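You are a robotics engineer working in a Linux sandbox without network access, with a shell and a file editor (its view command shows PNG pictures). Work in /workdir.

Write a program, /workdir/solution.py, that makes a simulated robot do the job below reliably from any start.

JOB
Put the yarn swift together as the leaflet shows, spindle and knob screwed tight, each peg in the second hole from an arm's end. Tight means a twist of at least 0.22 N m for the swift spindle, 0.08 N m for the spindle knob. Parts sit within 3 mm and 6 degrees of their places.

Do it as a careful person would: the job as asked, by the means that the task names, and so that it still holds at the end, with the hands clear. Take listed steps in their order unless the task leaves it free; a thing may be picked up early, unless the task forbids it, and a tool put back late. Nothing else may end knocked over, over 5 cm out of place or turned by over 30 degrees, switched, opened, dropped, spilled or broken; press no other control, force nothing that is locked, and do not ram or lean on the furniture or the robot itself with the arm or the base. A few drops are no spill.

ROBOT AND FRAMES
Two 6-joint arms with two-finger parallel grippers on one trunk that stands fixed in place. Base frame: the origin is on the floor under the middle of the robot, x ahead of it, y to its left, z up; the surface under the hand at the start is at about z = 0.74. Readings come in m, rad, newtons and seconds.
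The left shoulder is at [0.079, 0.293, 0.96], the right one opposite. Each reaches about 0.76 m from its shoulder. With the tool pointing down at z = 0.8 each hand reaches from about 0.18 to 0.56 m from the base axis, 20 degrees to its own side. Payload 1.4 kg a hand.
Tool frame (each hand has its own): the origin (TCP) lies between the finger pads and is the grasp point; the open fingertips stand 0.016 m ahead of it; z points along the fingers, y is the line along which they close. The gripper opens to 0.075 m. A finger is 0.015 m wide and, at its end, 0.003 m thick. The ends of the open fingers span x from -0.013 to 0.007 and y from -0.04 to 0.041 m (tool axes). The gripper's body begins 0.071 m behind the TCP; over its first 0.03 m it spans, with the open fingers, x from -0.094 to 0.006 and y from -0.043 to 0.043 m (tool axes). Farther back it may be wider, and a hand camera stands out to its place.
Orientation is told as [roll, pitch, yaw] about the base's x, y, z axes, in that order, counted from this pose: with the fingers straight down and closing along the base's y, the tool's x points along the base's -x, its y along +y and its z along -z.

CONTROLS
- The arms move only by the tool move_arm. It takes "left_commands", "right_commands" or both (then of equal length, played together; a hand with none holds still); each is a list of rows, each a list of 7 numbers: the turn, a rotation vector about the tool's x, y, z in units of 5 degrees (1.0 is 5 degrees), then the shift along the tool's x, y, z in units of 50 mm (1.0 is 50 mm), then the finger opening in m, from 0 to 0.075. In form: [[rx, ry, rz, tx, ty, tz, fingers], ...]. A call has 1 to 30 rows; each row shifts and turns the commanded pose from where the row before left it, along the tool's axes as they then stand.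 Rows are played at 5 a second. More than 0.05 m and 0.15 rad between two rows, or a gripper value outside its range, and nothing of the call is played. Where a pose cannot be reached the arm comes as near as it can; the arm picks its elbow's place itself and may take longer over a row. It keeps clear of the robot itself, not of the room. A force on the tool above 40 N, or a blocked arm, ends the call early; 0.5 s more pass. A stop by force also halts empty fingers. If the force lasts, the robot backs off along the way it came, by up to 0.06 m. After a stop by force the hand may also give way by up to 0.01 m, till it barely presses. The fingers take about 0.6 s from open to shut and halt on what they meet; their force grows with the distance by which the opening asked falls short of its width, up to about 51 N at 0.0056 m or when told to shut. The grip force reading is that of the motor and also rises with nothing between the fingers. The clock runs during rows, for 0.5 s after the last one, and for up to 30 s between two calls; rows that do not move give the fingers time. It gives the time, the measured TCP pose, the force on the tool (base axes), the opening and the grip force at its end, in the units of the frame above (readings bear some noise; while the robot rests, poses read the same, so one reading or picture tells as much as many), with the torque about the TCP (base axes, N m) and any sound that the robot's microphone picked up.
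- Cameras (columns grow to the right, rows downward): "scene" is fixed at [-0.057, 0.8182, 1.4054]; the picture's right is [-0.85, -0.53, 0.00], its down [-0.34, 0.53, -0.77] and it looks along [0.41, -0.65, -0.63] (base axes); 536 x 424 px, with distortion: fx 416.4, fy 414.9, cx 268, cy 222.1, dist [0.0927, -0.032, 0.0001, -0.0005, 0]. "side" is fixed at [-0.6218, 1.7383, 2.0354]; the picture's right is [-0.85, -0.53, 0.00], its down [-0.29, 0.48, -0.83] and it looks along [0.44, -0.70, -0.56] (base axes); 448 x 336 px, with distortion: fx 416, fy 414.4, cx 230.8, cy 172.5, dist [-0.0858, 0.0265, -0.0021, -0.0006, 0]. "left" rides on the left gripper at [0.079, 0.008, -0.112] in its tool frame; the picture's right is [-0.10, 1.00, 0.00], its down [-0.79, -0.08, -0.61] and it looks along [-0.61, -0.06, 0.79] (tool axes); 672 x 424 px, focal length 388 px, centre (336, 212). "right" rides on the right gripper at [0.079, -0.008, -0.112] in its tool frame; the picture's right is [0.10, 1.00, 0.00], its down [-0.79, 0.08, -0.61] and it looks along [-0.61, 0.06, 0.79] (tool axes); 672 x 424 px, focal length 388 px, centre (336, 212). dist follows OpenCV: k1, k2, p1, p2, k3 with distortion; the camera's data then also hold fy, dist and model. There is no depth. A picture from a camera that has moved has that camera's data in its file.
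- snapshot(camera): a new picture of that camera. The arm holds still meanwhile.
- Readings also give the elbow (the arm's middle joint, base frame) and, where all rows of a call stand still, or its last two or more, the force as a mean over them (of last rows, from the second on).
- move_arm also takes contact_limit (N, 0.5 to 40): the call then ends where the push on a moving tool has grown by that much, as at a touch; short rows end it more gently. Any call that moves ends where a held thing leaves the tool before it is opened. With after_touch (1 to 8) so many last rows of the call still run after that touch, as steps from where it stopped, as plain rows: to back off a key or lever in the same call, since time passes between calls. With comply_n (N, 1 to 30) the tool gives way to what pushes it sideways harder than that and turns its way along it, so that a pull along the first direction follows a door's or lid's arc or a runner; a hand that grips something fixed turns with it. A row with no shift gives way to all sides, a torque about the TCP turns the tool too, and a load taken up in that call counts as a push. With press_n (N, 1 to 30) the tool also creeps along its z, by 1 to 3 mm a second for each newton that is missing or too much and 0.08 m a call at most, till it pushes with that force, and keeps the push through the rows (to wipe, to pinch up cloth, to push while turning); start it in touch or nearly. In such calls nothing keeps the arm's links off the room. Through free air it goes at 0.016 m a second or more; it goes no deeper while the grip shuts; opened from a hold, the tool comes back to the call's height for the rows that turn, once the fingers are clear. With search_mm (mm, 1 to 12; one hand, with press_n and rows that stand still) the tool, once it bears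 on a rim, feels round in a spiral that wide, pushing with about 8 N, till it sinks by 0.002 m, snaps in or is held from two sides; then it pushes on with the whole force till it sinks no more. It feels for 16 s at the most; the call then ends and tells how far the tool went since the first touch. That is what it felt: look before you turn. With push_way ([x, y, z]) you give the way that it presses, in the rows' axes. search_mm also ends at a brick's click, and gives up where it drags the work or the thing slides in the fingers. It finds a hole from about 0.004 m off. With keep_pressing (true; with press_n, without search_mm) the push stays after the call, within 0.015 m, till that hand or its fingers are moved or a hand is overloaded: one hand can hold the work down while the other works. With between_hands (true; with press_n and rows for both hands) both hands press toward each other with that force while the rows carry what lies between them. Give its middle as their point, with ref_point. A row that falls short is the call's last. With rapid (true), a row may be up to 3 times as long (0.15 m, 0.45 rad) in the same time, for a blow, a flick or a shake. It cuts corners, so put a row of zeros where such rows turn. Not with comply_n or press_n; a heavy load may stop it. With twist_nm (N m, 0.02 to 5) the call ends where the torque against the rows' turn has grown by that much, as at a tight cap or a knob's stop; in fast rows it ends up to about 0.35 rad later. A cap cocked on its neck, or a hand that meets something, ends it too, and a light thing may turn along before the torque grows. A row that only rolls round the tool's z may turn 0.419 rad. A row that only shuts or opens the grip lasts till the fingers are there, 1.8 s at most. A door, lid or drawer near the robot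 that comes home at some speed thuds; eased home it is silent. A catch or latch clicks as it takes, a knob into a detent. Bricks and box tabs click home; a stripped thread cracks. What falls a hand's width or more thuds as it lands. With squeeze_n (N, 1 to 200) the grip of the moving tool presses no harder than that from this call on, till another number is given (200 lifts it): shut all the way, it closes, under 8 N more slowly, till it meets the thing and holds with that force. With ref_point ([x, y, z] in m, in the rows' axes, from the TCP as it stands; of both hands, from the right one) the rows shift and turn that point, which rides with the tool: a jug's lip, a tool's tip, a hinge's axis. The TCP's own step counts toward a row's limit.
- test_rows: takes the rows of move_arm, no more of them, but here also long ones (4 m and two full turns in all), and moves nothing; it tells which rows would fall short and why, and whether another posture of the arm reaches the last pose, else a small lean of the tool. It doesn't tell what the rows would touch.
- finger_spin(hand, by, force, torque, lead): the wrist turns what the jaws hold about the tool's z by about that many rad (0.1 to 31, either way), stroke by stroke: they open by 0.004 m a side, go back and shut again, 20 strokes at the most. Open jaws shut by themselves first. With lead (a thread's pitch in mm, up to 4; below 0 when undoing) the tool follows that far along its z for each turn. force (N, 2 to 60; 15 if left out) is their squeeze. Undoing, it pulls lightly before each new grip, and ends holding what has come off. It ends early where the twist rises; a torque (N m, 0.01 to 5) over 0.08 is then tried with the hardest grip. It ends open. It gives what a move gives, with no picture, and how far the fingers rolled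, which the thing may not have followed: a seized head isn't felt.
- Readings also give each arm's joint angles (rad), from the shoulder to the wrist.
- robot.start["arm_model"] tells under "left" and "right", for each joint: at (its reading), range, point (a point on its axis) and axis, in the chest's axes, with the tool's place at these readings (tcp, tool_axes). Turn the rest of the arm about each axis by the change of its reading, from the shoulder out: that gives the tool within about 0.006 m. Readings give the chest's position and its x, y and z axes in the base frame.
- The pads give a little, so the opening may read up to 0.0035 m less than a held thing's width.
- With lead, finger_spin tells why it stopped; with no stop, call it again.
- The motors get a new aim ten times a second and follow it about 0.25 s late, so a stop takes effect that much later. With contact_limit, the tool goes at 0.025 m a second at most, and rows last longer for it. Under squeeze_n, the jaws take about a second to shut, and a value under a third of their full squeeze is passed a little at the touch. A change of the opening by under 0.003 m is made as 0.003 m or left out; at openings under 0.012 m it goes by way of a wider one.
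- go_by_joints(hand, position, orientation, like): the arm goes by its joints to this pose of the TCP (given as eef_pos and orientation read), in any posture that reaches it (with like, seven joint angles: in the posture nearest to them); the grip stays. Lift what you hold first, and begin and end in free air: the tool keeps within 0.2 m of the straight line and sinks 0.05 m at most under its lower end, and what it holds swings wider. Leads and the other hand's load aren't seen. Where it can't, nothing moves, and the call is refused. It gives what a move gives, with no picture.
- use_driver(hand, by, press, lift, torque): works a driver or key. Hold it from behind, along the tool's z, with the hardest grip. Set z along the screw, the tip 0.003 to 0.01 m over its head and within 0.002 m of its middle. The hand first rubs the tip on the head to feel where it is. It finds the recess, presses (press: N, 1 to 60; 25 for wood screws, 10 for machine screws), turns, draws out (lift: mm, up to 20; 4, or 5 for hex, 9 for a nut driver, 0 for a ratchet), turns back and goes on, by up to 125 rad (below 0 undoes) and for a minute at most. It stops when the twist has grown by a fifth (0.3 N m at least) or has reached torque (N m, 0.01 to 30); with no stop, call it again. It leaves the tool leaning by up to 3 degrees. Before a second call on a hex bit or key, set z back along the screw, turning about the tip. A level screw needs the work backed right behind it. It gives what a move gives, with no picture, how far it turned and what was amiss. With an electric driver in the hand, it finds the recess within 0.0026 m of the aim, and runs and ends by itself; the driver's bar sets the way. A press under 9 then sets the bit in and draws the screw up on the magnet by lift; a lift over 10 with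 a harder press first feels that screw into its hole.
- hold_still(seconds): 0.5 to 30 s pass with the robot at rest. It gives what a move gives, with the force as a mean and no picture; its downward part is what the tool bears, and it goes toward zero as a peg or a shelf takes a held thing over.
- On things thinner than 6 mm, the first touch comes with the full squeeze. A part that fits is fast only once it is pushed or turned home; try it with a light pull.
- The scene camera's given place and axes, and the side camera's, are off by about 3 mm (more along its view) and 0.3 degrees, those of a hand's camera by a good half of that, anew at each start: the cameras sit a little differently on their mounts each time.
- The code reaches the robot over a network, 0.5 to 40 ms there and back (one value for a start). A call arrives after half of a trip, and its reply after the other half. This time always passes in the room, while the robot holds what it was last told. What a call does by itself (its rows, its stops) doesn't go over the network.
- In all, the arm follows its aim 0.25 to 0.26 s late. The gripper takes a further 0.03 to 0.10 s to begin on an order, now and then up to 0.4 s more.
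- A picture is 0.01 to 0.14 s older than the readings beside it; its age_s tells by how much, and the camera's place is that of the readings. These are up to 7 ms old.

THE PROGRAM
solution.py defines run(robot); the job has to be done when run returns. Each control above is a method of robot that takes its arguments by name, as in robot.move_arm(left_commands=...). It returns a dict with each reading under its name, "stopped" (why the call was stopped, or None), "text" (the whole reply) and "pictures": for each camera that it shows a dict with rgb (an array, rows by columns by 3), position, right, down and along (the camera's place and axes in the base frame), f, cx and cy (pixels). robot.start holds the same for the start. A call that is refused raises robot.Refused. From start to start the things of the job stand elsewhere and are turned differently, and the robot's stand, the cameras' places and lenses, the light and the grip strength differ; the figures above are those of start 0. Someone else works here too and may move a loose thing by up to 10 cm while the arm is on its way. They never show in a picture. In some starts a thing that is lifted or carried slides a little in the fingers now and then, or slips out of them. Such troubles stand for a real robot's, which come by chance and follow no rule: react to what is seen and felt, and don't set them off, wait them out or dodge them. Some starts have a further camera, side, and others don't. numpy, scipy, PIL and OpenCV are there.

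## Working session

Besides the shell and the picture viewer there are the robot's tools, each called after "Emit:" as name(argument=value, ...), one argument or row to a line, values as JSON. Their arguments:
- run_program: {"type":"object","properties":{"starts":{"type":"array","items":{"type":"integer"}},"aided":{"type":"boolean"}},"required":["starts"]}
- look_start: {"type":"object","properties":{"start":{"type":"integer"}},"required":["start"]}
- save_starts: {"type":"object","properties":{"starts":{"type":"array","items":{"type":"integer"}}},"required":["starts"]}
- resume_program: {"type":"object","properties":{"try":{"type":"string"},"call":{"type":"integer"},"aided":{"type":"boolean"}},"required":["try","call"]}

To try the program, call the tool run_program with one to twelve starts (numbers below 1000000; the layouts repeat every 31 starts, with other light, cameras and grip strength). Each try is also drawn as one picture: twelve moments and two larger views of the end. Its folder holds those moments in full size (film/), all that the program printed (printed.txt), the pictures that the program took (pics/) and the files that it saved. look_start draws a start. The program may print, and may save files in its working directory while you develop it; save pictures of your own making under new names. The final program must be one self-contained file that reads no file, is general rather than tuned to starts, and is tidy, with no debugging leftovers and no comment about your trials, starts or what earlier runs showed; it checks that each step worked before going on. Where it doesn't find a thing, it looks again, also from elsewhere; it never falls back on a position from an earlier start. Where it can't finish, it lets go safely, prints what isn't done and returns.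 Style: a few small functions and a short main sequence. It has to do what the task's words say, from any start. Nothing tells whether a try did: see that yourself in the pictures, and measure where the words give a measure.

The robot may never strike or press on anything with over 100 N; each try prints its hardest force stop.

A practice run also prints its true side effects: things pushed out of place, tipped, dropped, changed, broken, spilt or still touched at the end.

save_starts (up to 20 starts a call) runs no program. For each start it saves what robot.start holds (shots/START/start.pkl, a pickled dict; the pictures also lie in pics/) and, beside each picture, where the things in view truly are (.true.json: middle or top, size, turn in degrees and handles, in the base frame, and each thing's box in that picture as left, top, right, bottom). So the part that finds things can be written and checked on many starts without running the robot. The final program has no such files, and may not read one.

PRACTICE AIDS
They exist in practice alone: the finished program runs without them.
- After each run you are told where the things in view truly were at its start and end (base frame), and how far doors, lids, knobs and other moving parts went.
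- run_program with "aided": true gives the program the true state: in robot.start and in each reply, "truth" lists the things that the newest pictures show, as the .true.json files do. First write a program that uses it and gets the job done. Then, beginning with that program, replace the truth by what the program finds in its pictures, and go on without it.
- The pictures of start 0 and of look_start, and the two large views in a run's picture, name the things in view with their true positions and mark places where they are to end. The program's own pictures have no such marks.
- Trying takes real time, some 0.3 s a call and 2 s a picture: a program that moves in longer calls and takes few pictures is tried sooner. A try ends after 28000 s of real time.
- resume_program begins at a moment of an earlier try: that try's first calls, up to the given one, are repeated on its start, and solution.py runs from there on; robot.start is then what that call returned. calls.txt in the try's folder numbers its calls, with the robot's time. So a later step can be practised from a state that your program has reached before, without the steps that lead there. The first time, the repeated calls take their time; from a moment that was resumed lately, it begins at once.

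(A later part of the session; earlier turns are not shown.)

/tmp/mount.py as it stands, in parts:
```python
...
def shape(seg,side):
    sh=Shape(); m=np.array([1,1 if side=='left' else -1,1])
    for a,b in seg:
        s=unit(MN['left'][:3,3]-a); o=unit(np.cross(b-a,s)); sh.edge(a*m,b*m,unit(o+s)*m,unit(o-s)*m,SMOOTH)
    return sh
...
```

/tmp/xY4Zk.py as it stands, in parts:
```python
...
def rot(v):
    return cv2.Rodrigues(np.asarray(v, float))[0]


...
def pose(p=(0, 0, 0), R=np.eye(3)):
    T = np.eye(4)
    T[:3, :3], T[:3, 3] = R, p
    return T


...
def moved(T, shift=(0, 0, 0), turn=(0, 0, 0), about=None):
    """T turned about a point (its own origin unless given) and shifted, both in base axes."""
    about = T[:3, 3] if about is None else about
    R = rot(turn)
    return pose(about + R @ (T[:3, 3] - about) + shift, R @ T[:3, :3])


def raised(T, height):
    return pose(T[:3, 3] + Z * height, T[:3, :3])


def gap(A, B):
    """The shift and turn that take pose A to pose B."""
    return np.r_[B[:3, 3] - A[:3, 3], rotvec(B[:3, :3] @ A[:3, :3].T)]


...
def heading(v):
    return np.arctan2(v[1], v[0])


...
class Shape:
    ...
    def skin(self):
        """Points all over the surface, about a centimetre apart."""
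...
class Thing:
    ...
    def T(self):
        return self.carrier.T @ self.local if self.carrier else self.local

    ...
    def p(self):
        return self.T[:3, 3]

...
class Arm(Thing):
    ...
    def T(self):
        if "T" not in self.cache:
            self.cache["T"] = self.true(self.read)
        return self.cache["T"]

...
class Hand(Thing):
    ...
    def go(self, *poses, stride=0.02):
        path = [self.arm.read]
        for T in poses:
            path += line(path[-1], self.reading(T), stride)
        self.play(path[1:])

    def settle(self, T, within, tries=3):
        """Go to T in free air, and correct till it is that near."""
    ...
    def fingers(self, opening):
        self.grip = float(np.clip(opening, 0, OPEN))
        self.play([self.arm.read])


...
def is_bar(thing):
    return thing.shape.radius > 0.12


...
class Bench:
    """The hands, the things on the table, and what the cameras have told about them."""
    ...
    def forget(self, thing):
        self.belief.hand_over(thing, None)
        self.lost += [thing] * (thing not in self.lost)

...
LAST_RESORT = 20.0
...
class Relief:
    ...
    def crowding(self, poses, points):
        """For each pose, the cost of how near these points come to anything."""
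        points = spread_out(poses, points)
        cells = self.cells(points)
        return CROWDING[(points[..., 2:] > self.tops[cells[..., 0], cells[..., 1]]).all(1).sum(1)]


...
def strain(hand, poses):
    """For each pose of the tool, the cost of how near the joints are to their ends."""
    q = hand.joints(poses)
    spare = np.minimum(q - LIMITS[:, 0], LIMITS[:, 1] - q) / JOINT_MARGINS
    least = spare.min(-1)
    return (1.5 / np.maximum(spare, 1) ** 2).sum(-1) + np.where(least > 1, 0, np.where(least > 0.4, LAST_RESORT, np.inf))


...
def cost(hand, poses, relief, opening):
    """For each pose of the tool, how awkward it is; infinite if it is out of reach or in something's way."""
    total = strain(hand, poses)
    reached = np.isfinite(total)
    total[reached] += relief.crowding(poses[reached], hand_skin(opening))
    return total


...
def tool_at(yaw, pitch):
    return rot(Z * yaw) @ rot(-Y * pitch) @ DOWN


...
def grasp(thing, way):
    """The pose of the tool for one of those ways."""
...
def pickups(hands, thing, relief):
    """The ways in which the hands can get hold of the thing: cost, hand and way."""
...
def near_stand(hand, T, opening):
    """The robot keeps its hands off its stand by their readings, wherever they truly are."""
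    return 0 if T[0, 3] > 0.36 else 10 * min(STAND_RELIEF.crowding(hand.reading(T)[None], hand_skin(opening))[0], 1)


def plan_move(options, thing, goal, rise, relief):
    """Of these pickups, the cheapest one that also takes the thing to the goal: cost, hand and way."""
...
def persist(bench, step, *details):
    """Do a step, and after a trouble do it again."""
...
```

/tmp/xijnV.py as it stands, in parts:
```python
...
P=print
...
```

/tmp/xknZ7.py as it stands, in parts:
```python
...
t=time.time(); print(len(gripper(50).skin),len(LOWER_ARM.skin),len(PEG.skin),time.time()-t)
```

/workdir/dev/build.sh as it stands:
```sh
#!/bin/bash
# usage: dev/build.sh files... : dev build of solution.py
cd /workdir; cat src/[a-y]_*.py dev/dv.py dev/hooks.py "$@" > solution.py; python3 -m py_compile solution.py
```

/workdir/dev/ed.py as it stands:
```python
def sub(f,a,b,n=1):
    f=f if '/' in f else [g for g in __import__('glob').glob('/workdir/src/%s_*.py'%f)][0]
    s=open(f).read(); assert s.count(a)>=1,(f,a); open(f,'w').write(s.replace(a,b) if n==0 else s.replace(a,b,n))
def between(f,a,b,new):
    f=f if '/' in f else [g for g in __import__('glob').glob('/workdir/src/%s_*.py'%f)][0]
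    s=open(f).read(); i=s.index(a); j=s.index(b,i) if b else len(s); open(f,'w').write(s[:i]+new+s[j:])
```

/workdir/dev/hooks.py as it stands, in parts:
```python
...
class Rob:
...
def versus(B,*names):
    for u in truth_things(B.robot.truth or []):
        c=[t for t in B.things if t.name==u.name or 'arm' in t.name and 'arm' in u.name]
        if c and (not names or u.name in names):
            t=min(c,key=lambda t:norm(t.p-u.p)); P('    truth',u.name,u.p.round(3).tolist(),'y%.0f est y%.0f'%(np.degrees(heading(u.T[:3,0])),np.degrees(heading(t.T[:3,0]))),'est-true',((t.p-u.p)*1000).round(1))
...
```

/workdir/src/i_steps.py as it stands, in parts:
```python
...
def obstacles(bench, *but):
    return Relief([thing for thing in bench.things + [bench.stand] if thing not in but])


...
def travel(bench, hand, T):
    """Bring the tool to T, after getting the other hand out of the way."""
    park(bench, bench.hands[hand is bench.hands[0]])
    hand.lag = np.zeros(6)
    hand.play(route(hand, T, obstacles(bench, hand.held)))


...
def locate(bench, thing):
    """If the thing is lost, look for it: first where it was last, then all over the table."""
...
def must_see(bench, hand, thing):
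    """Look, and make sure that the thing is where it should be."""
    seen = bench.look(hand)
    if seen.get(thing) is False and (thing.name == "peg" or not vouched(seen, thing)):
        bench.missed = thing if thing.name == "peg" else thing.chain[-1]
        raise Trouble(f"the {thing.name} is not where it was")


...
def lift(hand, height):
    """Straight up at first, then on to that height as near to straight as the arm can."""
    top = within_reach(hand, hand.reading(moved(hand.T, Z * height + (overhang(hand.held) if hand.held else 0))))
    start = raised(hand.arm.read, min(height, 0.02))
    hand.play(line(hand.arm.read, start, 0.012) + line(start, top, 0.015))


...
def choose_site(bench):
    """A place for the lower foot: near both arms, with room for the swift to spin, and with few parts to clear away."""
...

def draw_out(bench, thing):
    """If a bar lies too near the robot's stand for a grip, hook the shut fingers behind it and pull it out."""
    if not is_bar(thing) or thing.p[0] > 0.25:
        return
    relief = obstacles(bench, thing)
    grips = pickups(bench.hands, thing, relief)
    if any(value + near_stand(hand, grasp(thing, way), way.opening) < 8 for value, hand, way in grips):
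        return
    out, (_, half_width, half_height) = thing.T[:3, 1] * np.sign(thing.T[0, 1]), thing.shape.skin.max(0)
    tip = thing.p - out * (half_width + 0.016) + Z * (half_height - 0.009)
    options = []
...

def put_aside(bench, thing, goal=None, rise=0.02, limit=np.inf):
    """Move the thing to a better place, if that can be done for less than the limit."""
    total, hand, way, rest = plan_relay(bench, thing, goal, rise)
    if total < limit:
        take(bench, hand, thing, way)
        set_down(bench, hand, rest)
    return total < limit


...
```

```bash
cd /workdir; cat src/g_bench.py src/k_main.py; cat dev/fakes.sh dev/st.py
```

```text
# ---------------------------------------------------------------- the bench: what is on it, and keeping track of that

class Kind(NamedTuple):
    """A kind of thing, and the patch of colour by which it is found."""
    shape: Shape
    colour: int
    patch: tuple  # its length and width
    rests: tuple  # the poses in which the thing may be, with the patch's middle over the origin


def flat(height):
    return pose(Z * (TABLE + height))


def on_side(height, shift=0.0):
    return pose((shift, 0, TABLE + height), rot(Y * np.pi / 2))


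KINDS = {"leaflet": Kind(LEAFLET, WHITE, (0.02, 0.42), [pose((-0.01, 0, TABLE))]),
         "block": Kind(BLOCK, WOOD, (0.19, 0.11), [flat(0.015)]),
         "lower arm": Kind(ANY_ARM, WOOD, (0.4, 0.032), [flat(0.008)]),
         "upper arm": Kind(ANY_ARM, WOOD, (0.4, 0.032), [flat(0.008)]),
         "lower foot": Kind(ANY_FOOT, WOOD, (0.28, 0.044), [flat(0.012)]),
         "upper foot": Kind(ANY_FOOT, WOOD, (0.28, 0.044), [flat(0.012)]),
         "knob": Kind(KNOB, RED, (0.028, 0.028), [flat(0.0115)]),
         "ring": Kind(RING, WHITE, (0.024, 0.024), [flat(0.005)]),
         "spindle": Kind(SPINDLE, BROWN, (0.03, 0.03), [flat(0.055), on_side(0.017, 0.009)]),
         "peg": Kind(PEG, BROWN, (0.09, 0.012), [on_side(0.0078)])}
TURNS_TO_TRY = {"peg": (0, np.pi), "block": (0, np.pi), "lower foot": (0, np.pi / 2)}
PEG_HOLES = [pose((x, y, 0.05)) for x in (0.015, 0.07) for y in (-0.028, 0.028)]

# How things tend to move on their carriers: on the table, in the fingers, on their seats, and the arms on the ring.
SLIDE = np.array([0.001, 0.001, 0.0001, 0.001, 0.001, 0.01])
SLIP = np.array([0.001, 0.0001, 0.001, 0.004, 0.02, 0.002])
RATTLE = np.array([0.0002, 0.0002, 0.0005, 0.004, 0.004, 0.002])
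SPIN = np.array([0.0001, 0.0001, 0.0002, 0.006, 0.006, 0.02])
ROCK = np.array([0, 0, 0, 0.02, 0.02, 0])


def play(thing):
    if thing.carrier is None:
        return SLIDE * [1, 1, 1, 1, 1, 4 if lies(thing) else 1]
    return SLIP if isinstance(thing.carrier, Hand) else SPIN if thing.name == "lower arm" else RATTLE


def is_bar(thing):
    return thing.shape.radius > 0.12


def lies(thing):
    return abs(thing.T[2, 2]) < 0.6


def patches(plan, size):
    """The likeliest few places and yaws of a patch of that size, in a plan that is 1 on its colour and -1 on the table."""
    yaws = np.arange(-18, 18) * np.pi / 36 if size[0] != size[1] else [0]
    span = np.arange(-(n := int(max(size) / 2 / STEP) + 9), n + 1) * STEP
    x, y = np.meshgrid(span, span, indexing="ij")
    scores = []
    for c, s in zip(np.cos(yaws), np.sin(yaws)):
        beyond = np.maximum(np.abs(c * x + s * y) - size[0] / 2, np.abs(c * y - s * x) - size[1] / 2)
        inside, around = (cv2.filter2D(plan, -1, part / part.sum(), borderType=cv2.BORDER_CONSTANT)
                          for part in (beyond < 0, np.abs(beyond - 0.018) < 0.007))
        scores.append((inside > 0.35) * (inside - around))
    best, which = np.max(scores, 0), np.argmax(scores, 0)
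    for _ in range(3):
        cell = np.unravel_index(best.argmax(), best.shape)
        if best[cell] > 0.6:
            yield pose((*PLAN[cell], 0), rot(Z * yaws[which[cell]]))
        best[np.linalg.norm(PLAN - PLAN[cell], axis=2) < 0.02 + max(size) / 4] = 0


def levelled(T, rest):
    """The pose nearest to T in which a thing rests like that."""
    axis = 2 if abs(rest[2, 2]) < 0.6 else 0
    return pose((*T[:2, 3], rest[2, 3]), rot(Z * heading(T[:3, axis])) @ rest[:3, :3])


class Bench:
    """The hands, the things on the table, and what the cameras have told about them."""

    def __init__(self, robot):
        self.robot, self.belief, self.view = robot, Belief(), None
        self.hands = [Hand(robot, side, self.belief) for side in ("left", "right")]
        self.parts = {name: self.belief.enter(Thing(name, kind.shape), SLIDE) for name, kind in KINDS.items() if name != "peg"}
        self.pegs = [self.belief.enter(Thing("peg", PEG, hole, self.parts["block"]), 3 * RATTLE) for hole in PEG_HOLES]
        self.stand, self.lost = Thing("stand", STAND), list(self.parts.values())
        self.table, self.site, self.missed = np.zeros(PLAN.shape[:2], np.uint8), None, None
        for hand in self.hands:
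            view = View(robot.start["pictures"][hand.name], hand.camera)
            self.sight(view, Thing("fingers", finger_outline(hand.sign), carrier=hand), [])

    @property
    def things(self):
        """All things whose place is known."""
        return [thing for thing in [*self.parts.values(), *self.pegs] if thing.chain[-1] not in self.lost]

    def around(self, thing):
        return [other for other in self.things + self.hands + [self.stand] if other is not thing]

    def forget(self, thing):
        self.belief.hand_over(thing, None)
        self.lost += [thing] * (thing not in self.lost)

    def shake(self, thing, size):
        """The thing, or whatever it stands on, may have moved."""
        for link in thing.chain:
            if link.name in KINDS:
                self.belief.loosen(link, play(link) * size)

    def sight(self, view, thing, others):
        """Fit the thing to the picture. True if it is seen, False if it is not where it should be, None if hidden."""
        found = view.fit(thing, others, 2 * self.belief.doubt(thing, view.camera) + LEEWAY)
        if found is None:
            return None
        if found.quality < 0.8:
            known = self.belief.P.copy()
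            self.shake(thing, 3)
            again = view.fit(thing, others, 2 * self.belief.doubt(thing, view.camera) + LEEWAY)
            found, self.belief.P = again if again and again.quality > found.quality + 0.1 else found, known
        for size in (0.5, 1, 2, 4, 0) if found.quality > 0.55 + min(12 * norm(found.T[:3, 3] - thing.p), 0.25) else ():
            if self.belief.surprise(thing, view.camera, found.T, found.information) < 12:
                self.belief.observe(thing, view.camera, found.T, found.information)
                return True
            self.belief.loosen(view.camera.carrier, WOBBLE * min(size, 1))
            self.shake(thing, size)
        return False

    def align(self, view):
        """While an arm's error is still large, lay the edges of all things together on its picture."""
        middle = Thing("middle", local=pose(apply(view.camera.T, 0.35 * Z)))
        for _ in range(2):
            doubt, edges = self.belief.doubt(middle, view.camera), []
            for thing in self.things:
                edges.append(view.edges(thing, self.around(thing)))
                edges[-1][0][:, :3] = apply(thing.T, edges[-1][0][:, :3]) - middle.p
            if np.trace(doubt[:3, :3]) > 0.012 ** 2 and sum(len(rows) for rows, _, _ in edges) > 80:
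                step = view.search(middle, [np.concatenate(part) for part in zip(*edges)], doubt)
                self.belief.observe(middle, view.camera, moved(middle.T, step[:3], step[3:]), 4 * np.linalg.inv(doubt))

    def follow(self, view, arm):
        """The mounted arms spin freely: try this one at every turn."""
        lower = self.parts["lower arm"]
        start, best = lower.local, (0.75, None)
        for turn in np.arange(-7, 8) * (0.11 if self.parts["upper arm"].carrier is lower else 0.21):
            lower.local = moved(start, turn=Z * turn)
            found = view.fit(arm, self.around(arm), 2 * self.belief.doubt(arm, view.camera) + LEEWAY + np.diag([0] * 5 + [0.003]))
            if found and found.count > 60 and found.quality > best[0]:
                best = (found.quality, moved(lower.local, turn=Z * gap(arm.T, found.T)[5]))
        lower.local = start if best[1] is None else best[1]
        self.belief.loosen(lower, SPIN)

    def look(self, hand):
        """Take a picture with this hand, and fit all known things to it."""
        self.view = view = hand.picture()
        lower, seen = self.parts["lower arm"], {}
        if hand.held:
            self.belief.loosen(hand.held, SLIP * 0.3)
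        if lower.carrier is self.parts["spindle"]:
            self.belief.loosen(lower, SPIN * 0.5)
        if not hand.aligned:
            self.align(view)
        shown = {thing: len(view.edges(thing, [hand])[0]) for thing in self.things if thing.name != "leaflet"}
        for again in (False, True):
            for thing in sorted(shown, key=shown.get, reverse=True):
                if shown[thing] and seen.get(thing, False) is False:
                    if again and shown[thing] > 100 and is_bar(thing) and self.parts["spindle"] in thing.chain:
                        self.follow(view, thing)
                    seen[thing] = self.sight(view, thing, self.around(thing))
        hand.aligned |= sum(map(bool, seen.values())) > 1
        return seen

    def candidates(self, view, colours, thing):
        """Poses at which the picture has the thing's colour and no known thing accounts for it; each with its rest."""
        kind = KINDS[thing.name]
        image = colours[..., kind.colour] - colours[..., BLUE]
        for other in self.things:
            for _, corners in other.shape.hulls if KINDS[other.name].colour == kind.colour else ():
                cv2.fillConvexPoly(image, cv2.convexHull(view.project(apply(other.T, corners)).clip(-999, 1999).astype(np.int32)), 0)
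        if thing.name == "peg" and not lies(thing):
            yield thing.T, pose(Z * thing.p[2])
        for rest in kind.rests:
            turns = TURNS_TO_TRY.get(thing.name, [0] if rest[2, 2] > 0.6 else np.arange(12) * np.pi / 6)
            for place, turn in itertools.product(patches(view.from_above(image, rest[2, 3]), kind.patch), turns):
                yield place @ pose(R=rot(Z * turn)) @ rest, rest

    def find(self, view, thing):
        """Search the whole picture for a lost thing. The pegs tell which way round their block is."""
        colours, last, best = view.colours(), thing.local, (0.7, None)
        self.table |= view.from_above(colours[..., BLUE], TABLE) > 0.9
        riders = [other for other in [*self.parts.values(), *self.pegs] if thing in other.chain[1:]]
        for thing.local, rest in self.candidates(view, colours, thing):
            spread = np.array([0.007, 0.007, 0.001] + ([0.15] * 3 if lies(thing) else [0.005, 0.005, 0.04]))
            level = np.diag([0, 0, 1, 1, 1, 0])
            doubt = level @ self.belief.doubt(Thing("place", local=thing.T), view.camera) @ level + np.diag(spread ** 2)
            found = view.fit(thing, self.around(thing) + riders, doubt)
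            if found and found.count > 20 and found.quality > 0.7 and eigh(found.information[:2, :2])[0][0] > 0.005 ** -2:
                score = found.quality
                if riders and thing.name == "block":
                    pegs = [apply(found.T @ peg.local, Z * z) for peg in riders for z in (-0.02, 0, 0.02)]
                    score += sample(colours[..., BROWN], view.project(np.array(pegs))).mean()
                elif riders:
                    score += abs(found.T[:3, 0] @ last[:3, 0]) / 2
                best = max(best, (score, found, rest, spread), key=lambda entry: entry[0])
        thing.local = last
        if best[1]:
            _, found, rest, spread = best
            self.belief.put(thing, levelled(found.T, rest), spread * [10, 10, 0.3, 1, 1, 5])
            self.belief.observe(thing, view.camera, found.T, found.information)
            self.lost.remove(thing)

    def search(self):
        """Search the last picture for whatever is lost."""
        for thing in list(self.lost):
            self.find(self.view, thing)

    def on_table(self, poses, points):
        """For each pose, whether all these points are over what was seen of the table's top."""
        top = cv2.morphologyEx(np.pad(self.table, 30), cv2.MORPH_CLOSE, np.ones((45, 45), np.uint8))[30:-30, 30:-30]
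        cells = np.round((spread_out(poses, points)[..., :2] - PLAN[0, 0]) / STEP).astype(int).clip(0, np.array(top.shape) - 1)
        return top[cells[..., 0], cells[..., 1]].all(1)


# ---------------------------------------------------------------- the job

def recover(bench):
    """After a trouble: lift the hands off whatever they touch, and look for what was missed or dropped."""
    for hand in bench.hands:
        if hand.held and hand.opening < 0.003:
            bench.forget(hand.held)
            hand.held = None
        if hand.p[2] < TABLE + 0.18:
            hand.lag = np.zeros(6)
            with contextlib.suppress(Trouble):
                if not hand.held:
                    hand.fingers(hand.opening + 0.014)
                lift(hand, 0.04)
    missed, bench.missed = bench.missed, None
    if missed:
        verify(bench, missed)


def persist(bench, step, *details):
    """Do a step, and after a trouble do it again."""
    for attempt in range(7):
        try:
            if attempt:
                recover(bench)
            return step(bench, *details)
        except (Trouble, bench.robot.Refused) as trouble:
            print(f"{trouble}; trying again")
            P('TROUBLE', step.__name__, trouble); checkpoint(bench, 'trouble_%d' % bench.robot.n)  #D
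    raise Trouble("it failed too often")


def steps(bench):
    """The leaflet's steps: what each one is for, how it is done, and with what."""
    _, _, lower_arm, upper_arm, lower_foot, upper_foot, knob, ring, spindle = bench.parts.values()
    crosswise = rot(Z * np.pi / 2)
    in_foot = Joint(upper_foot, pose(Z * 0.0375), 0.0195, -0.045, male=True, rest=0.0075)
    on_top = Joint(spindle, pose(Z * 0.0452), 0.0113, -0.0115, rest=0.0072)
    holes = [Joint(arm, pose([x, 0, 0.043]), 0.014, -0.049, male=True) for arm in (lower_arm, upper_arm) for x in (-0.14, 0.14)]
    return [("laying the lower foot", lay_foot),
            ("crossing the feet", mount, upper_foot, Joint(lower_foot, pose(R=crosswise), 0.021), cross_lap),
            ("setting the spindle in", mount, spindle, in_foot),
            ("tightening the spindle", screw, spindle, in_foot, 0.42),
            ("putting the ring on", mount, ring, Joint(spindle, pose(Z * 0.0117), 0.0383, -0.005)),
            ("putting the lower arm on", mount, lower_arm, Joint(spindle, pose(Z * 0.0247), 0.0283, -0.008)),
            ("putting the upper arm on", mount, upper_arm, Joint(lower_arm, pose(R=crosswise), 0.0203)),
            ("putting the knob on", mount, knob, on_top),
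            ("tightening the knob", screw, knob, on_top, 0.22),
            *[(f"setting peg {number}", set_peg, holes, number) for number in range(1, 5)],
            ("squaring the arms up", square_up, holes)]


def stow(bench):
    for hand in bench.hands:
        empty(bench, hand)
    for hand in bench.hands:
        park(bench, hand)


def run(robot):
    robot = Rob(robot)  #D
    bench, to_do = Bench(robot), [("finding the parts",)]
    try:
        persist(bench, survey)
        versus(bench); checkpoint(bench, 'survey')  #D
        to_do = steps(bench)
        while to_do:
            persist(bench, *to_do[0][1:])
            checkpoint(bench, 'step%d' % (15 - len(to_do)))  #D
            del to_do[0]
        print("The yarn swift is together.")
    except Trouble:
        print("Not done: " + ", ".join(step[0] for step in to_do))
    try:
        persist(bench, stow)
    except Trouble:
        print("The hands could not be put away.")
#!/bin/bash
cd /workdir; dev/build.sh; printf '%s\n' "$@" | OMP_NUM_THREADS=1 OPENBLAS_NUM_THREADS=1 xargs -P2 -I{} sh -c 'python3 dev/fake.py {} > /tmp/fake{}.out 2>&1'
for s in "$@"; do tail -4 /tmp/fake$s.out; grep "${PAT:-PLAN\|TROUB\|site\|UNRE}" /tmp/fake_start$s/log.txt; done
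import sys,re,glob
# compact story of a run
for d in sorted(glob.glob('/workdir/runs/%s*/'%sys.argv[1]),key=lambda d:int(d[:-1].split('start')[1])):
    if len(sys.argv)>2 and not any(d.endswith('start%s/'%s) for s in sys.argv[2:]): continue
    L=0; t=0; out=[]; lasttr=None
    for l in open(d+'log.txt'):
        l=re.sub(r' +',' ',l).replace('[ ','[').replace(' ]',']').strip()
        m=re.match(r'look (\d+)',l)
        if m: L=int(m[1]); continue
        m=re.match(r'#\d+ ([\d.]+)s',l)
        if m: t=float(m[1])
        if l.startswith('>> peck'): out.append('.')
        elif l.startswith('>> feel'): out[-1]='f'
        elif l.startswith('>> home'): out.append('H')
        elif l.startswith('>> lap1'): out.append('X')
        elif l.startswith('PLAN relay'): out.append('R')
        elif l.startswith('>> turn '): out.append('T')
        elif re.match(r'== checkpoint (survey|step)',l): out.append(' %s@%d/L%d|'%(l.split()[2].replace('step','s'),t,L))
        elif l.startswith('TROUBLE'):
            x=' '.join(l.split()[3:])[:34]
            out.append(' <L%d %s>'%(L,x if x!=lasttr else '"')); lasttr=x
        if re.search(r'heard|left the tool',l): out.append(' !!L%d %s '%(L,' '.join(re.findall(r'(?:heard|left the tool)[^|]{0,20}',l))))
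    print('#',d.split('start')[1][:-1],''.join(out))
```

```bash
cd /workdir; PYTHONPATH=dev python3 - <<'E'
from ed import *
between('i','def draw_out(','def put_aside(','''def hemmed_in(bench, thing):
    """Whether the thing is a bar that lies too near the robot's stand for a good grip."""
    if not is_bar(thing) or thing.p[0] > 0.25:
        return False
    grips = pickups(bench.hands, thing, obstacles(bench, thing))
    P('>> hemmed', thing.name, thing.p, min([value + near_stand(hand, grasp(thing, way), way.opening) for value, hand, way in grips], default=99))  #D
    return all(value + near_stand(hand, grasp(thing, way), way.opening) > 5 for value, hand, way in grips)


def draw_out(bench, thing):
    """Hook the shut fingers behind a bar, beside its notch, and pull it away from the robot's stand."""
    relief, options = obstacles(bench, thing), []
    out, (_, half_width, half_height) = thing.T[:3, 1] * np.sign(thing.T[0, 1]), thing.shape.skin.max(0)
    for hand, along, turn, pitch, pull in itertools.product(
            bench.hands, (thing.T[:3, 0], -thing.T[:3, 0]), (-1.57, 1.57), (0, 0.3, 0.6), (0.05, 0.035, 0.02)):
        tip = thing.p + along * (half_width + 0.02) - out * (half_width + 0.016) + Z * (half_height - 0.009)
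        R = rot(np.cross(Z, out) * 0.65) @ tool_at(heading(out) + turn, pitch)
        hook = pose(tip - 0.016 * R[:, 2], R)
        poses = np.array([moved(hook, 0.03 * (out + Z)), moved(hook, out * (pull + 0.012))])
        pulled = moved(thing.T, turn=np.cross(along, out) * pull / 0.2, about=thing.p - 0.16 * along)
        total = cost(hand, poses, relief, 0).sum() + strain(hand, hook) + relief.crowding(pulled[None], thing.shape.skin)[0]
        options.append((total - 50 * pull + 10 * along[0], hand, pulled, hook, *poses))
    total, hand, pulled, hook, waiting, end = min(options, key=lambda option: option[0])
    P('>> draw', thing.name, hand.name, total, gap(hook, end).round(3), gap(thing.T, pulled).round(3))  #D
    if total < LAST_RESORT:
        hand.fingers(0)
        travel(bench, hand, waiting)
        must_see(bench, hand, thing)
        hand.settle(waiting, 0.003)
        hand.settle(raised(hook, 0.016), 0.003)
        hand.go(hook, hook, end, end, stride=0.007)
        lift(hand, 0.06)
        thing.local = pulled
        bench.forget(thing)
        locate(bench, thing)


''')
sub('i','''        draw_out(bench, thing)
        relief = obstacles(bench, thing)
        total, hand, way = plan_move(''','''        if hemmed_in(bench, thing):
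            draw_out(bench, thing)
        relief = obstacles(bench, thing)
        total, hand, way = plan_move(''')
sub('i','''            draw_out(bench, thing)
            if not put_aside''','''            if hemmed_in(bench, thing):
                draw_out(bench, thing)
            if not put_aside''')
E
cat > exp/t_draw.py <<'E'
def run(robot):
    robot = Rob(robot); bench = Bench(robot)
    persist(bench, survey); bench.site = choose_site(bench)
    thing = min((t for t in bench.parts.values() if is_bar(t) and t.name != "leaflet"), key=lambda t: t.p[0])
    def job(bench):
        locate(bench, thing); versus(bench, thing.name)
        if hemmed_in(bench, thing):
            draw_out(bench, thing); versus(bench, thing.name)
        hemmed_in(bench, thing)
        print(thing.name, thing.p, put_aside(bench, thing))
    persist(bench, job)
E
cat dev/ed.py; dev/build.sh exp/t_draw.py; grep -n "def draw_out" -A3 src/i_steps.py; grep -c "def put_aside" src/i_steps.py
```

```text
def sub(f,a,b,n=1):
    f=f if '/' in f else [g for g in __import__('glob').glob('/workdir/src/%s_*.py'%f)][0]
    s=open(f).read(); assert s.count(a)>=1,(f,a); open(f,'w').write(s.replace(a,b) if n==0 else s.replace(a,b,n))
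def between(f,a,b,new):
    f=f if '/' in f else [g for g in __import__('glob').glob('/workdir/src/%s_*.py'%f)][0]
    s=open(f).read(); i=s.index(a); j=s.index(b,i) if b else len(s); open(f,'w').write(s[:i]+new+s[j:])
274:def draw_out(bench, thing):
275-    """Hook the shut fingers behind a bar, beside its notch, and pull it away from the robot's stand."""
276-    relief, options = obstacles(bench, thing), []
277-    out, (_, half_width, half_height) = thing.T[:3, 1] * np.sign(thing.T[0, 1]), thing.shape.skin.max(0)
1
```

Emit:
run_program(
  starts=[25,56,87,8,39,20,51],
)

```text
start 25: the program ran to its end; ended at 125 s after 53 calls; force stops 0; side effects: none; picture: runs/029_start25/film.png
truly, at the start (base frame, m): lower swift foot middle [0.202, 0.008, 0.752], turned -83.0 degrees; upper swift foot middle [0.523, 0.368, 0.752], turned 76.0 degrees; bearing ring middle [0.398, 0.149, 0.745], turned -106.0 degrees; swift arm middle [0.294, 0.328, 0.748], turned -87.0 degrees; swift arm middle [0.327, -0.143, 0.748], turned -88.0 degrees; yarn peg middle [0.485, -0.206, 0.805], turned -121.0 degrees; yarn peg middle [0.533, -0.235, 0.805], turned -121.0 degrees; yarn peg middle [0.457, -0.253, 0.805], turned -121.0 degrees; yarn peg middle [0.505, -0.282, 0.805], turned -121.0 degrees; swift spindle middle [0.653, -0.253, 0.758], turned 64.0 degrees; spindle knob middle [0.464, 0.044, 0.751], turned 56.0 degrees; red t-shirt middle [0.395, -0.77, 0.742], its own corners (two of the hem, then the upper outer ends) [[0.177, -0.637, 0.742], [0.204, -0.937, 0.743], [0.516, -0.99, 0.743], [0.475, -0.531, 0.743]], the middle of its top edge [0.574, -0.754, 0.742], 100% lying open; peg block middle [0.517, -0.207, 0.755], turned -121.0 degrees
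truly, at the end (base frame, m): lower swift foot middle [0.425, 0.422, 0.752], turned 60.0 degrees; upper swift foot middle [0.523, 0.368, 0.752], turned 76.0 degrees; bearing ring middle [0.398, 0.149, 0.745], turned -106.0 degrees; swift arm middle [0.294, 0.328, 0.748], turned -87.0 degrees; swift arm middle [0.327, -0.143, 0.748], turned -88.0 degrees; yarn peg middle [0.485, -0.206, 0.805], turned -121.0 degrees; yarn peg middle [0.533, -0.235, 0.805], turned -121.0 degrees; yarn peg middle [0.457, -0.253, 0.805], turned -121.0 degrees; yarn peg middle [0.505, -0.282, 0.805], turned -121.0 degrees; swift spindle middle [0.653, -0.253, 0.758], turned 64.0 degrees; spindle knob middle [0.464, 0.044, 0.751], turned 56.0 degrees; red t-shirt middle [0.395, -0.77, 0.742], its own corners (two of the hem, then the upper outer ends) [[0.177, -0.637, 0.742], [0.204, -0.937, 0.743], [0.516, -0.99, 0.743], [0.475, -0.531, 0.743]], the middle of its top edge [0.574, -0.754, 0.742], 100% lying open; leaflet middle [0.713, 0.147, 0.873], turned -94.0 degrees
the left arm was stopped: it fell short; trying again
it found no way there; nothing moved; trying again
lower foot [0.23 0.01 0.75] True

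start 56: the program ran to its end; ended at 142 s after 77 calls; force stops 0; side effects: none; picture: runs/029_start56/film.png
truly, at the start (base frame, m): lower swift foot middle [0.202, 0.008, 0.752], turned -83.0 degrees; upper swift foot middle [0.523, 0.368, 0.752], turned 76.0 degrees; bearing ring middle [0.398, 0.149, 0.745], turned -106.0 degrees; swift arm middle [0.294, 0.328, 0.748], turned -87.0 degrees; swift arm middle [0.327, -0.143, 0.748], turned -88.0 degrees; yarn peg middle [0.485, -0.206, 0.805], turned -121.0 degrees; yarn peg middle [0.533, -0.235, 0.805], turned -121.0 degrees; yarn peg middle [0.457, -0.253, 0.805], turned -121.0 degrees; yarn peg middle [0.505, -0.282, 0.805], turned -121.0 degrees; swift spindle middle [0.653, -0.253, 0.758], turned 64.0 degrees; spindle knob middle [0.464, 0.044, 0.751], turned 56.0 degrees; red t-shirt middle [0.395, -0.77, 0.742], its own corners (two of the hem, then the upper outer ends) [[0.177, -0.637, 0.742], [0.204, -0.937, 0.743], [0.516, -0.99, 0.743], [0.475, -0.531, 0.743]], the middle of its top edge [0.574, -0.754, 0.742], 100% lying open; leaflet middle [0.713, 0.147, 0.873], turned -94.0 degrees; peg block middle [0.517, -0.207, 0.755], turned -121.0 degrees
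truly, at the end (base frame, m): lower swift foot middle [0.255, -0.131, 0.752], turned -86.0 degrees; upper swift foot middle [0.523, 0.368, 0.752], turned 76.0 degrees; bearing ring middle [0.398, 0.149, 0.745], turned -106.0 degrees; swift arm middle [0.294, 0.328, 0.748], turned -87.0 degrees; swift arm middle [0.327, -0.143, 0.748], turned -88.0 degrees; yarn peg middle [0.485, -0.206, 0.805], turned -121.0 degrees; yarn peg middle [0.533, -0.235, 0.805], turned -121.0 degrees; yarn peg middle [0.457, -0.253, 0.805], turned -121.0 degrees; yarn peg middle [0.505, -0.282, 0.805], turned -121.0 degrees; swift spindle middle [0.653, -0.253, 0.758], turned 64.0 degrees; spindle knob middle [0.464, 0.044, 0.751], turned 56.0 degrees; peg block middle [0.517, -0.207, 0.755], turned -121.0 degrees; red t-shirt middle [0.395, -0.77, 0.742], its own corners (two of the hem, then the upper outer ends) [[0.177, -0.637, 0.742], [0.204, -0.937, 0.743], [0.516, -0.99, 0.743], [0.475, -0.531, 0.743]], the middle of its top edge [0.574, -0.754, 0.742], 100% lying open
the left arm was stopped: it fell short; trying again
the left arm was stopped: it fell short; trying again
it found no way there; nothing moved; trying again
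the left arm was stopped: it fell short; trying again
the left arm was stopped: it fell short; trying again
it found no way there; nothing moved; trying again
lower foot [0.23 0.02 0.75] True

start 87: the program ran to its end; ended at 100 s after 37 calls; force stops 0; side effects: none; picture: runs/029_start87/film.png
truly, at the start (base frame, m): lower swift foot middle [0.202, 0.008, 0.752], turned -83.0 degrees; upper swift foot middle [0.523, 0.368, 0.752], turned 76.0 degrees; bearing ring middle [0.398, 0.149, 0.745], turned -106.0 degrees; swift arm middle [0.294, 0.328, 0.748], turned -87.0 degrees; swift arm middle [0.327, -0.143, 0.748], turned -88.0 degrees; yarn peg middle [0.485, -0.206, 0.805], turned -121.0 degrees; yarn peg middle [0.533, -0.235, 0.805], turned -121.0 degrees; yarn peg middle [0.457, -0.253, 0.805], turned -121.0 degrees; yarn peg middle [0.505, -0.282, 0.805], turned -121.0 degrees; swift spindle middle [0.653, -0.253, 0.758], turned 64.0 degrees; spindle knob middle [0.464, 0.044, 0.751], turned 56.0 degrees; peg block middle [0.517, -0.207, 0.755], turned -121.0 degrees
truly, at the end (base frame, m): lower swift foot middle [0.426, 0.359, 0.752], turned 70.0 degrees; upper swift foot middle [0.523, 0.368, 0.752], turned 76.0 degrees; bearing ring middle [0.398, 0.149, 0.745], turned -106.0 degrees; swift arm middle [0.294, 0.328, 0.748], turned -87.0 degrees; swift arm middle [0.327, -0.143, 0.748], turned -88.0 degrees; yarn peg middle [0.485, -0.206, 0.805], turned -121.0 degrees; yarn peg middle [0.533, -0.235, 0.805], turned -121.0 degrees; yarn peg middle [0.457, -0.253, 0.805], turned -121.0 degrees; yarn peg middle [0.505, -0.282, 0.805], turned -121.0 degrees; swift spindle middle [0.653, -0.253, 0.758],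 turned 64.0 degrees; spindle knob middle [0.464, 0.044, 0.751], turned 56.0 degrees; red t-shirt middle [0.395, -0.77, 0.742], its own corners (two of the hem, then the upper outer ends) [[0.177, -0.637, 0.742], [0.204, -0.937, 0.743], [0.516, -0.99, 0.743], [0.475, -0.531, 0.743]], the middle of its top edge [0.574, -0.754, 0.742], 100% lying open; leaflet middle [0.713, 0.147, 0.873], turned -94.0 degrees
the lower foot is not where it was; trying again
lower foot [0.23 0.09 0.75] True

start 8: the program ran to its end; ended at 101 s after 38 calls; force stops 0; side effects: none; picture: runs/029_start8/film.png
truly, at the start (base frame, m): lower swift foot middle [0.512, 0.233, 0.752], turned -94.0 degrees; upper swift foot middle [0.335, 0.402, 0.752], turned -83.0 degrees; bearing ring middle [0.348, 0.219, 0.745], turned 173.0 degrees; swift arm middle [0.203, 0.201, 0.748], turned 88.0 degrees; swift arm middle [0.307, -0.054, 0.748], turned -102.0 degrees; yarn peg middle [0.47, -0.195, 0.805], turned -87.0 degrees; yarn peg middle [0.525, -0.192, 0.805], turned -87.0 degrees; yarn peg middle [0.472, -0.25, 0.805], turned -87.0 degrees; yarn peg middle [0.528, -0.247, 0.805], turned -87.0 degrees; swift spindle middle [0.522, -0.122, 0.795], turned -87.0 degrees; spindle knob middle [0.445, -0.035, 0.751], turned -26.0 degrees; red t-shirt middle [0.395, -0.719, 0.742], its own corners (two of the hem, then the upper outer ends) [[0.178, -0.587, 0.742], [0.204, -0.887, 0.743], [0.516, -0.94, 0.743], [0.476, -0.481, 0.743]], the middle of its top edge [0.575, -0.704, 0.742], 100% lying open; peg block middle [0.497, -0.179, 0.755], turned -87.0 degrees
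truly, at the end (base frame, m): lower swift foot middle [0.512, 0.233, 0.752], turned -94.0 degrees; upper swift foot middle [0.335, 0.402, 0.752], turned -83.0 degrees; bearing ring middle [0.348, 0.219, 0.745], turned 173.0 degrees; swift arm middle [0.378, 0.587, 0.748], turned 178.0 degrees; swift arm middle [0.307, -0.054, 0.748], turned -102.0 degrees; yarn peg middle [0.47, -0.195, 0.805], turned -87.0 degrees; yarn peg middle [0.525, -0.192, 0.805], turned -87.0 degrees; yarn peg middle [0.472, -0.25, 0.805], turned -87.0 degrees; yarn peg middle [0.528, -0.247, 0.805], turned -87.0 degrees; swift spindle middle [0.522, -0.122, 0.795], turned -87.0 degrees; spindle knob middle [0.445, -0.035, 0.751], turned -26.0 degrees; red t-shirt middle [0.395, -0.719, 0.742], its own corners (two of the hem, then the upper outer ends) [[0.178, -0.587, 0.742], [0.204, -0.887, 0.743], [0.516, -0.94, 0.743], [0.476, -0.481, 0.743]], the middle of its top edge [0.575, -0.704, 0.742], 100% lying open
lower arm [0.23 0.21 0.75] True

start 39: the program ran to its end; ended at 102 s after 40 calls; force stops 0; side effects: none; picture: runs/029_start39/film.png
truly, at the start (base frame, m): lower swift foot middle [0.512, 0.233, 0.752], turned -94.0 degrees; upper swift foot middle [0.335, 0.402, 0.752], turned -83.0 degrees; bearing ring middle [0.348, 0.219, 0.745], turned 173.0 degrees; swift arm middle [0.203, 0.201, 0.748], turned 88.0 degrees; swift arm middle [0.307, -0.054, 0.748], turned -102.0 degrees; yarn peg middle [0.47, -0.195, 0.805], turned -87.0 degrees; yarn peg middle [0.525, -0.192, 0.805], turned -87.0 degrees; yarn peg middle [0.472, -0.25, 0.805], turned -87.0 degrees; yarn peg middle [0.528, -0.247, 0.805], turned -87.0 degrees; swift spindle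 middle [0.522, -0.122, 0.795], turned -87.0 degrees; spindle knob middle [0.445, -0.035, 0.751], turned -26.0 degrees; red t-shirt middle [0.395, -0.719, 0.742], its own corners (two of the hem, then the upper outer ends) [[0.178, -0.587, 0.742], [0.204, -0.887, 0.743], [0.516, -0.94, 0.743], [0.476, -0.481, 0.743]], the middle of its top edge [0.575, -0.704, 0.742], 100% lying open; peg block middle [0.497, -0.179, 0.755], turned -87.0 degrees; leaflet middle [0.712, 0.104, 0.873], turned -87.0 degrees
truly, at the end (base frame, m): lower swift foot middle [0.512, 0.233, 0.752], turned -94.0 degrees; upper swift foot middle [0.335, 0.402, 0.752], turned -83.0 degrees; bearing ring middle [0.348, 0.219, 0.745], turned 173.0 degrees; swift arm middle [0.483, -0.346, 0.748], turned -15.0 degrees; swift arm middle [0.307, -0.054, 0.748], turned -102.0 degrees; yarn peg middle [0.47, -0.195, 0.805], turned -87.0 degrees; yarn peg middle [0.525, -0.192, 0.805], turned -87.0 degrees; yarn peg middle [0.472, -0.25, 0.805], turned -87.0 degrees; yarn peg middle [0.528, -0.247, 0.805], turned -87.0 degrees; swift spindle middle [0.522, -0.122, 0.795], turned -87.0 degrees; spindle knob middle [0.445, -0.035, 0.751], turned -26.0 degrees; peg block middle [0.497, -0.179, 0.755], turned -87.0 degrees; red t-shirt middle [0.395, -0.719, 0.742], its own corners (two of the hem, then the upper outer ends) [[0.178, -0.587, 0.742], [0.204, -0.887, 0.743], [0.516, -0.94, 0.743], [0.476, -0.481, 0.743]], the middle of its top edge [0.575, -0.704, 0.742], 100% lying open
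lower arm [0.23 0.2  0.75] True

start 20: the program ran to its end; ended at 133 s after 46 calls; force stops 0; side effects: none; picture: runs/029_start20/film.png
truly, at the start (base frame, m): lower swift foot middle [0.411, 0.145, 0.752], turned 1.0 degrees; upper swift foot middle [0.398, 0.37, 0.752], turned -119.0 degrees; bearing ring middle [0.517, 0.048, 0.745], turned 65.0 degrees; swift arm middle [0.204, 0.327, 0.748], turned -89.0 degrees; swift arm middle [0.27, -0.144, 0.748], turned -96.0 degrees; yarn peg middle [0.388, -0.17, 0.805], turned -78.0 degrees; yarn peg middle [0.442, -0.158, 0.805], turned -78.0 degrees; yarn peg middle [0.399, -0.224, 0.805], turned -78.0 degrees; yarn peg middle [0.454, -0.212, 0.805], turned -78.0 degrees; swift spindle middle [0.542, -0.066, 0.756], turned -95.0 degrees; spindle knob middle [0.368, 0.075, 0.751], turned -165.0 degrees; peg block middle [0.412, -0.149, 0.755], turned -78.0 degrees; red t-shirt middle [0.395, -0.72, 0.742], its own corners (two of the hem, then the upper outer ends) [[0.177, -0.587, 0.742], [0.204, -0.887, 0.743], [0.516, -0.94, 0.743], [0.475, -0.481, 0.743]], the middle of its top edge [0.574, -0.704, 0.742], 100% lying open; leaflet middle [0.702, 0.089, 0.873], turned -87.0 degrees
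truly, at the end (base frame, m): lower swift foot middle [0.411, 0.145, 0.752], turned 1.0 degrees; upper swift foot middle [0.398, 0.37, 0.752], turned -119.0 degrees; bearing ring middle [0.517, 0.048, 0.745], turned 65.0 degrees; swift arm middle [0.375, 0.562, 0.748], turned -177.0 degrees; swift arm middle [0.27, -0.144, 0.748], turned -96.0 degrees; yarn peg middle [0.388, -0.17, 0.805], turned -78.0 degrees; yarn peg middle [0.442, -0.158, 0.805], turned -78.0 degrees; yarn peg middle [0.399, -0.224, 0.805], turned -78.0 degrees; yarn peg middle [0.454, -0.212, 0.805], turned -78.0 degrees; swift spindle middle [0.542, -0.066, 0.756], turned -95.0 degrees; spindle knob middle [0.368, 0.075, 0.751], turned -165.0 degrees; red t-shirt middle [0.395, -0.72, 0.742], its own corners (two of the hem, then the upper outer ends) [[0.177, -0.587, 0.742], [0.204, -0.887, 0.743], [0.516, -0.94, 0.743], [0.475, -0.481, 0.743]], the middle of its top edge [0.574, -0.704, 0.742], 100% lying open
lower arm [0.24 0.33 0.75] True

start 51: the program ran to its end; ended at 96 s after 39 calls; force stops 0; side effects: none; picture: runs/029_start51/film.png
truly, at the start (base frame, m): lower swift foot middle [0.411, 0.146, 0.752], turned 1.0 degrees; upper swift foot middle [0.398, 0.37, 0.752], turned -119.0 degrees; bearing ring middle [0.517, 0.049, 0.745], turned 65.0 degrees; swift arm middle [0.204, 0.327, 0.748], turned -89.0 degrees; swift arm middle [0.27, -0.143, 0.748], turned -96.0 degrees; yarn peg middle [0.388, -0.17, 0.805], turned -78.0 degrees; yarn peg middle [0.442, -0.158, 0.805], turned -78.0 degrees; yarn peg middle [0.399, -0.224, 0.805], turned -78.0 degrees; yarn peg middle [0.454, -0.212, 0.805], turned -78.0 degrees; swift spindle middle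 [0.542, -0.065, 0.756], turned -95.0 degrees; spindle knob middle [0.368, 0.075, 0.751], turned -165.0 degrees; peg block middle [0.412, -0.149, 0.755], turned -78.0 degrees; red t-shirt middle [0.395, -0.719, 0.742], its own corners (two of the hem, then the upper outer ends) [[0.178, -0.587, 0.742], [0.204, -0.887, 0.743], [0.516, -0.94, 0.743], [0.476, -0.481, 0.743]], the middle of its top edge [0.575, -0.704, 0.742], 100% lying open; leaflet middle [0.702, 0.089, 0.873], turned -87.0 degrees
truly, at the end (base frame, m): lower swift foot middle [0.411, 0.146, 0.752], turned 1.0 degrees; upper swift foot middle [0.398, 0.37, 0.752], turned -119.0 degrees; bearing ring middle [0.517, 0.049, 0.745], turned 65.0 degrees; swift arm middle [0.389, 0.589, 0.748], turned 178.0 degrees; swift arm middle [0.27, -0.143, 0.748], turned -96.0 degrees; yarn peg middle [0.388, -0.17, 0.805], turned -78.0 degrees; yarn peg middle [0.442, -0.158, 0.805], turned -78.0 degrees; yarn peg middle [0.399, -0.224, 0.805], turned -78.0 degrees; yarn peg middle [0.454, -0.212, 0.805], turned -78.0 degrees; swift spindle middle [0.542, -0.065, 0.756], turned -95.0 degrees; spindle knob middle [0.368, 0.075, 0.751], turned -165.0 degrees; red t-shirt middle [0.395, -0.719, 0.742], its own corners (two of the hem, then the upper outer ends) [[0.178, -0.587, 0.742], [0.204, -0.887, 0.743], [0.516, -0.94, 0.743], [0.476, -0.481, 0.743]], the middle of its top edge [0.575, -0.704, 0.742], 100% lying open
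lower arm [0.23 0.33 0.75] True
```

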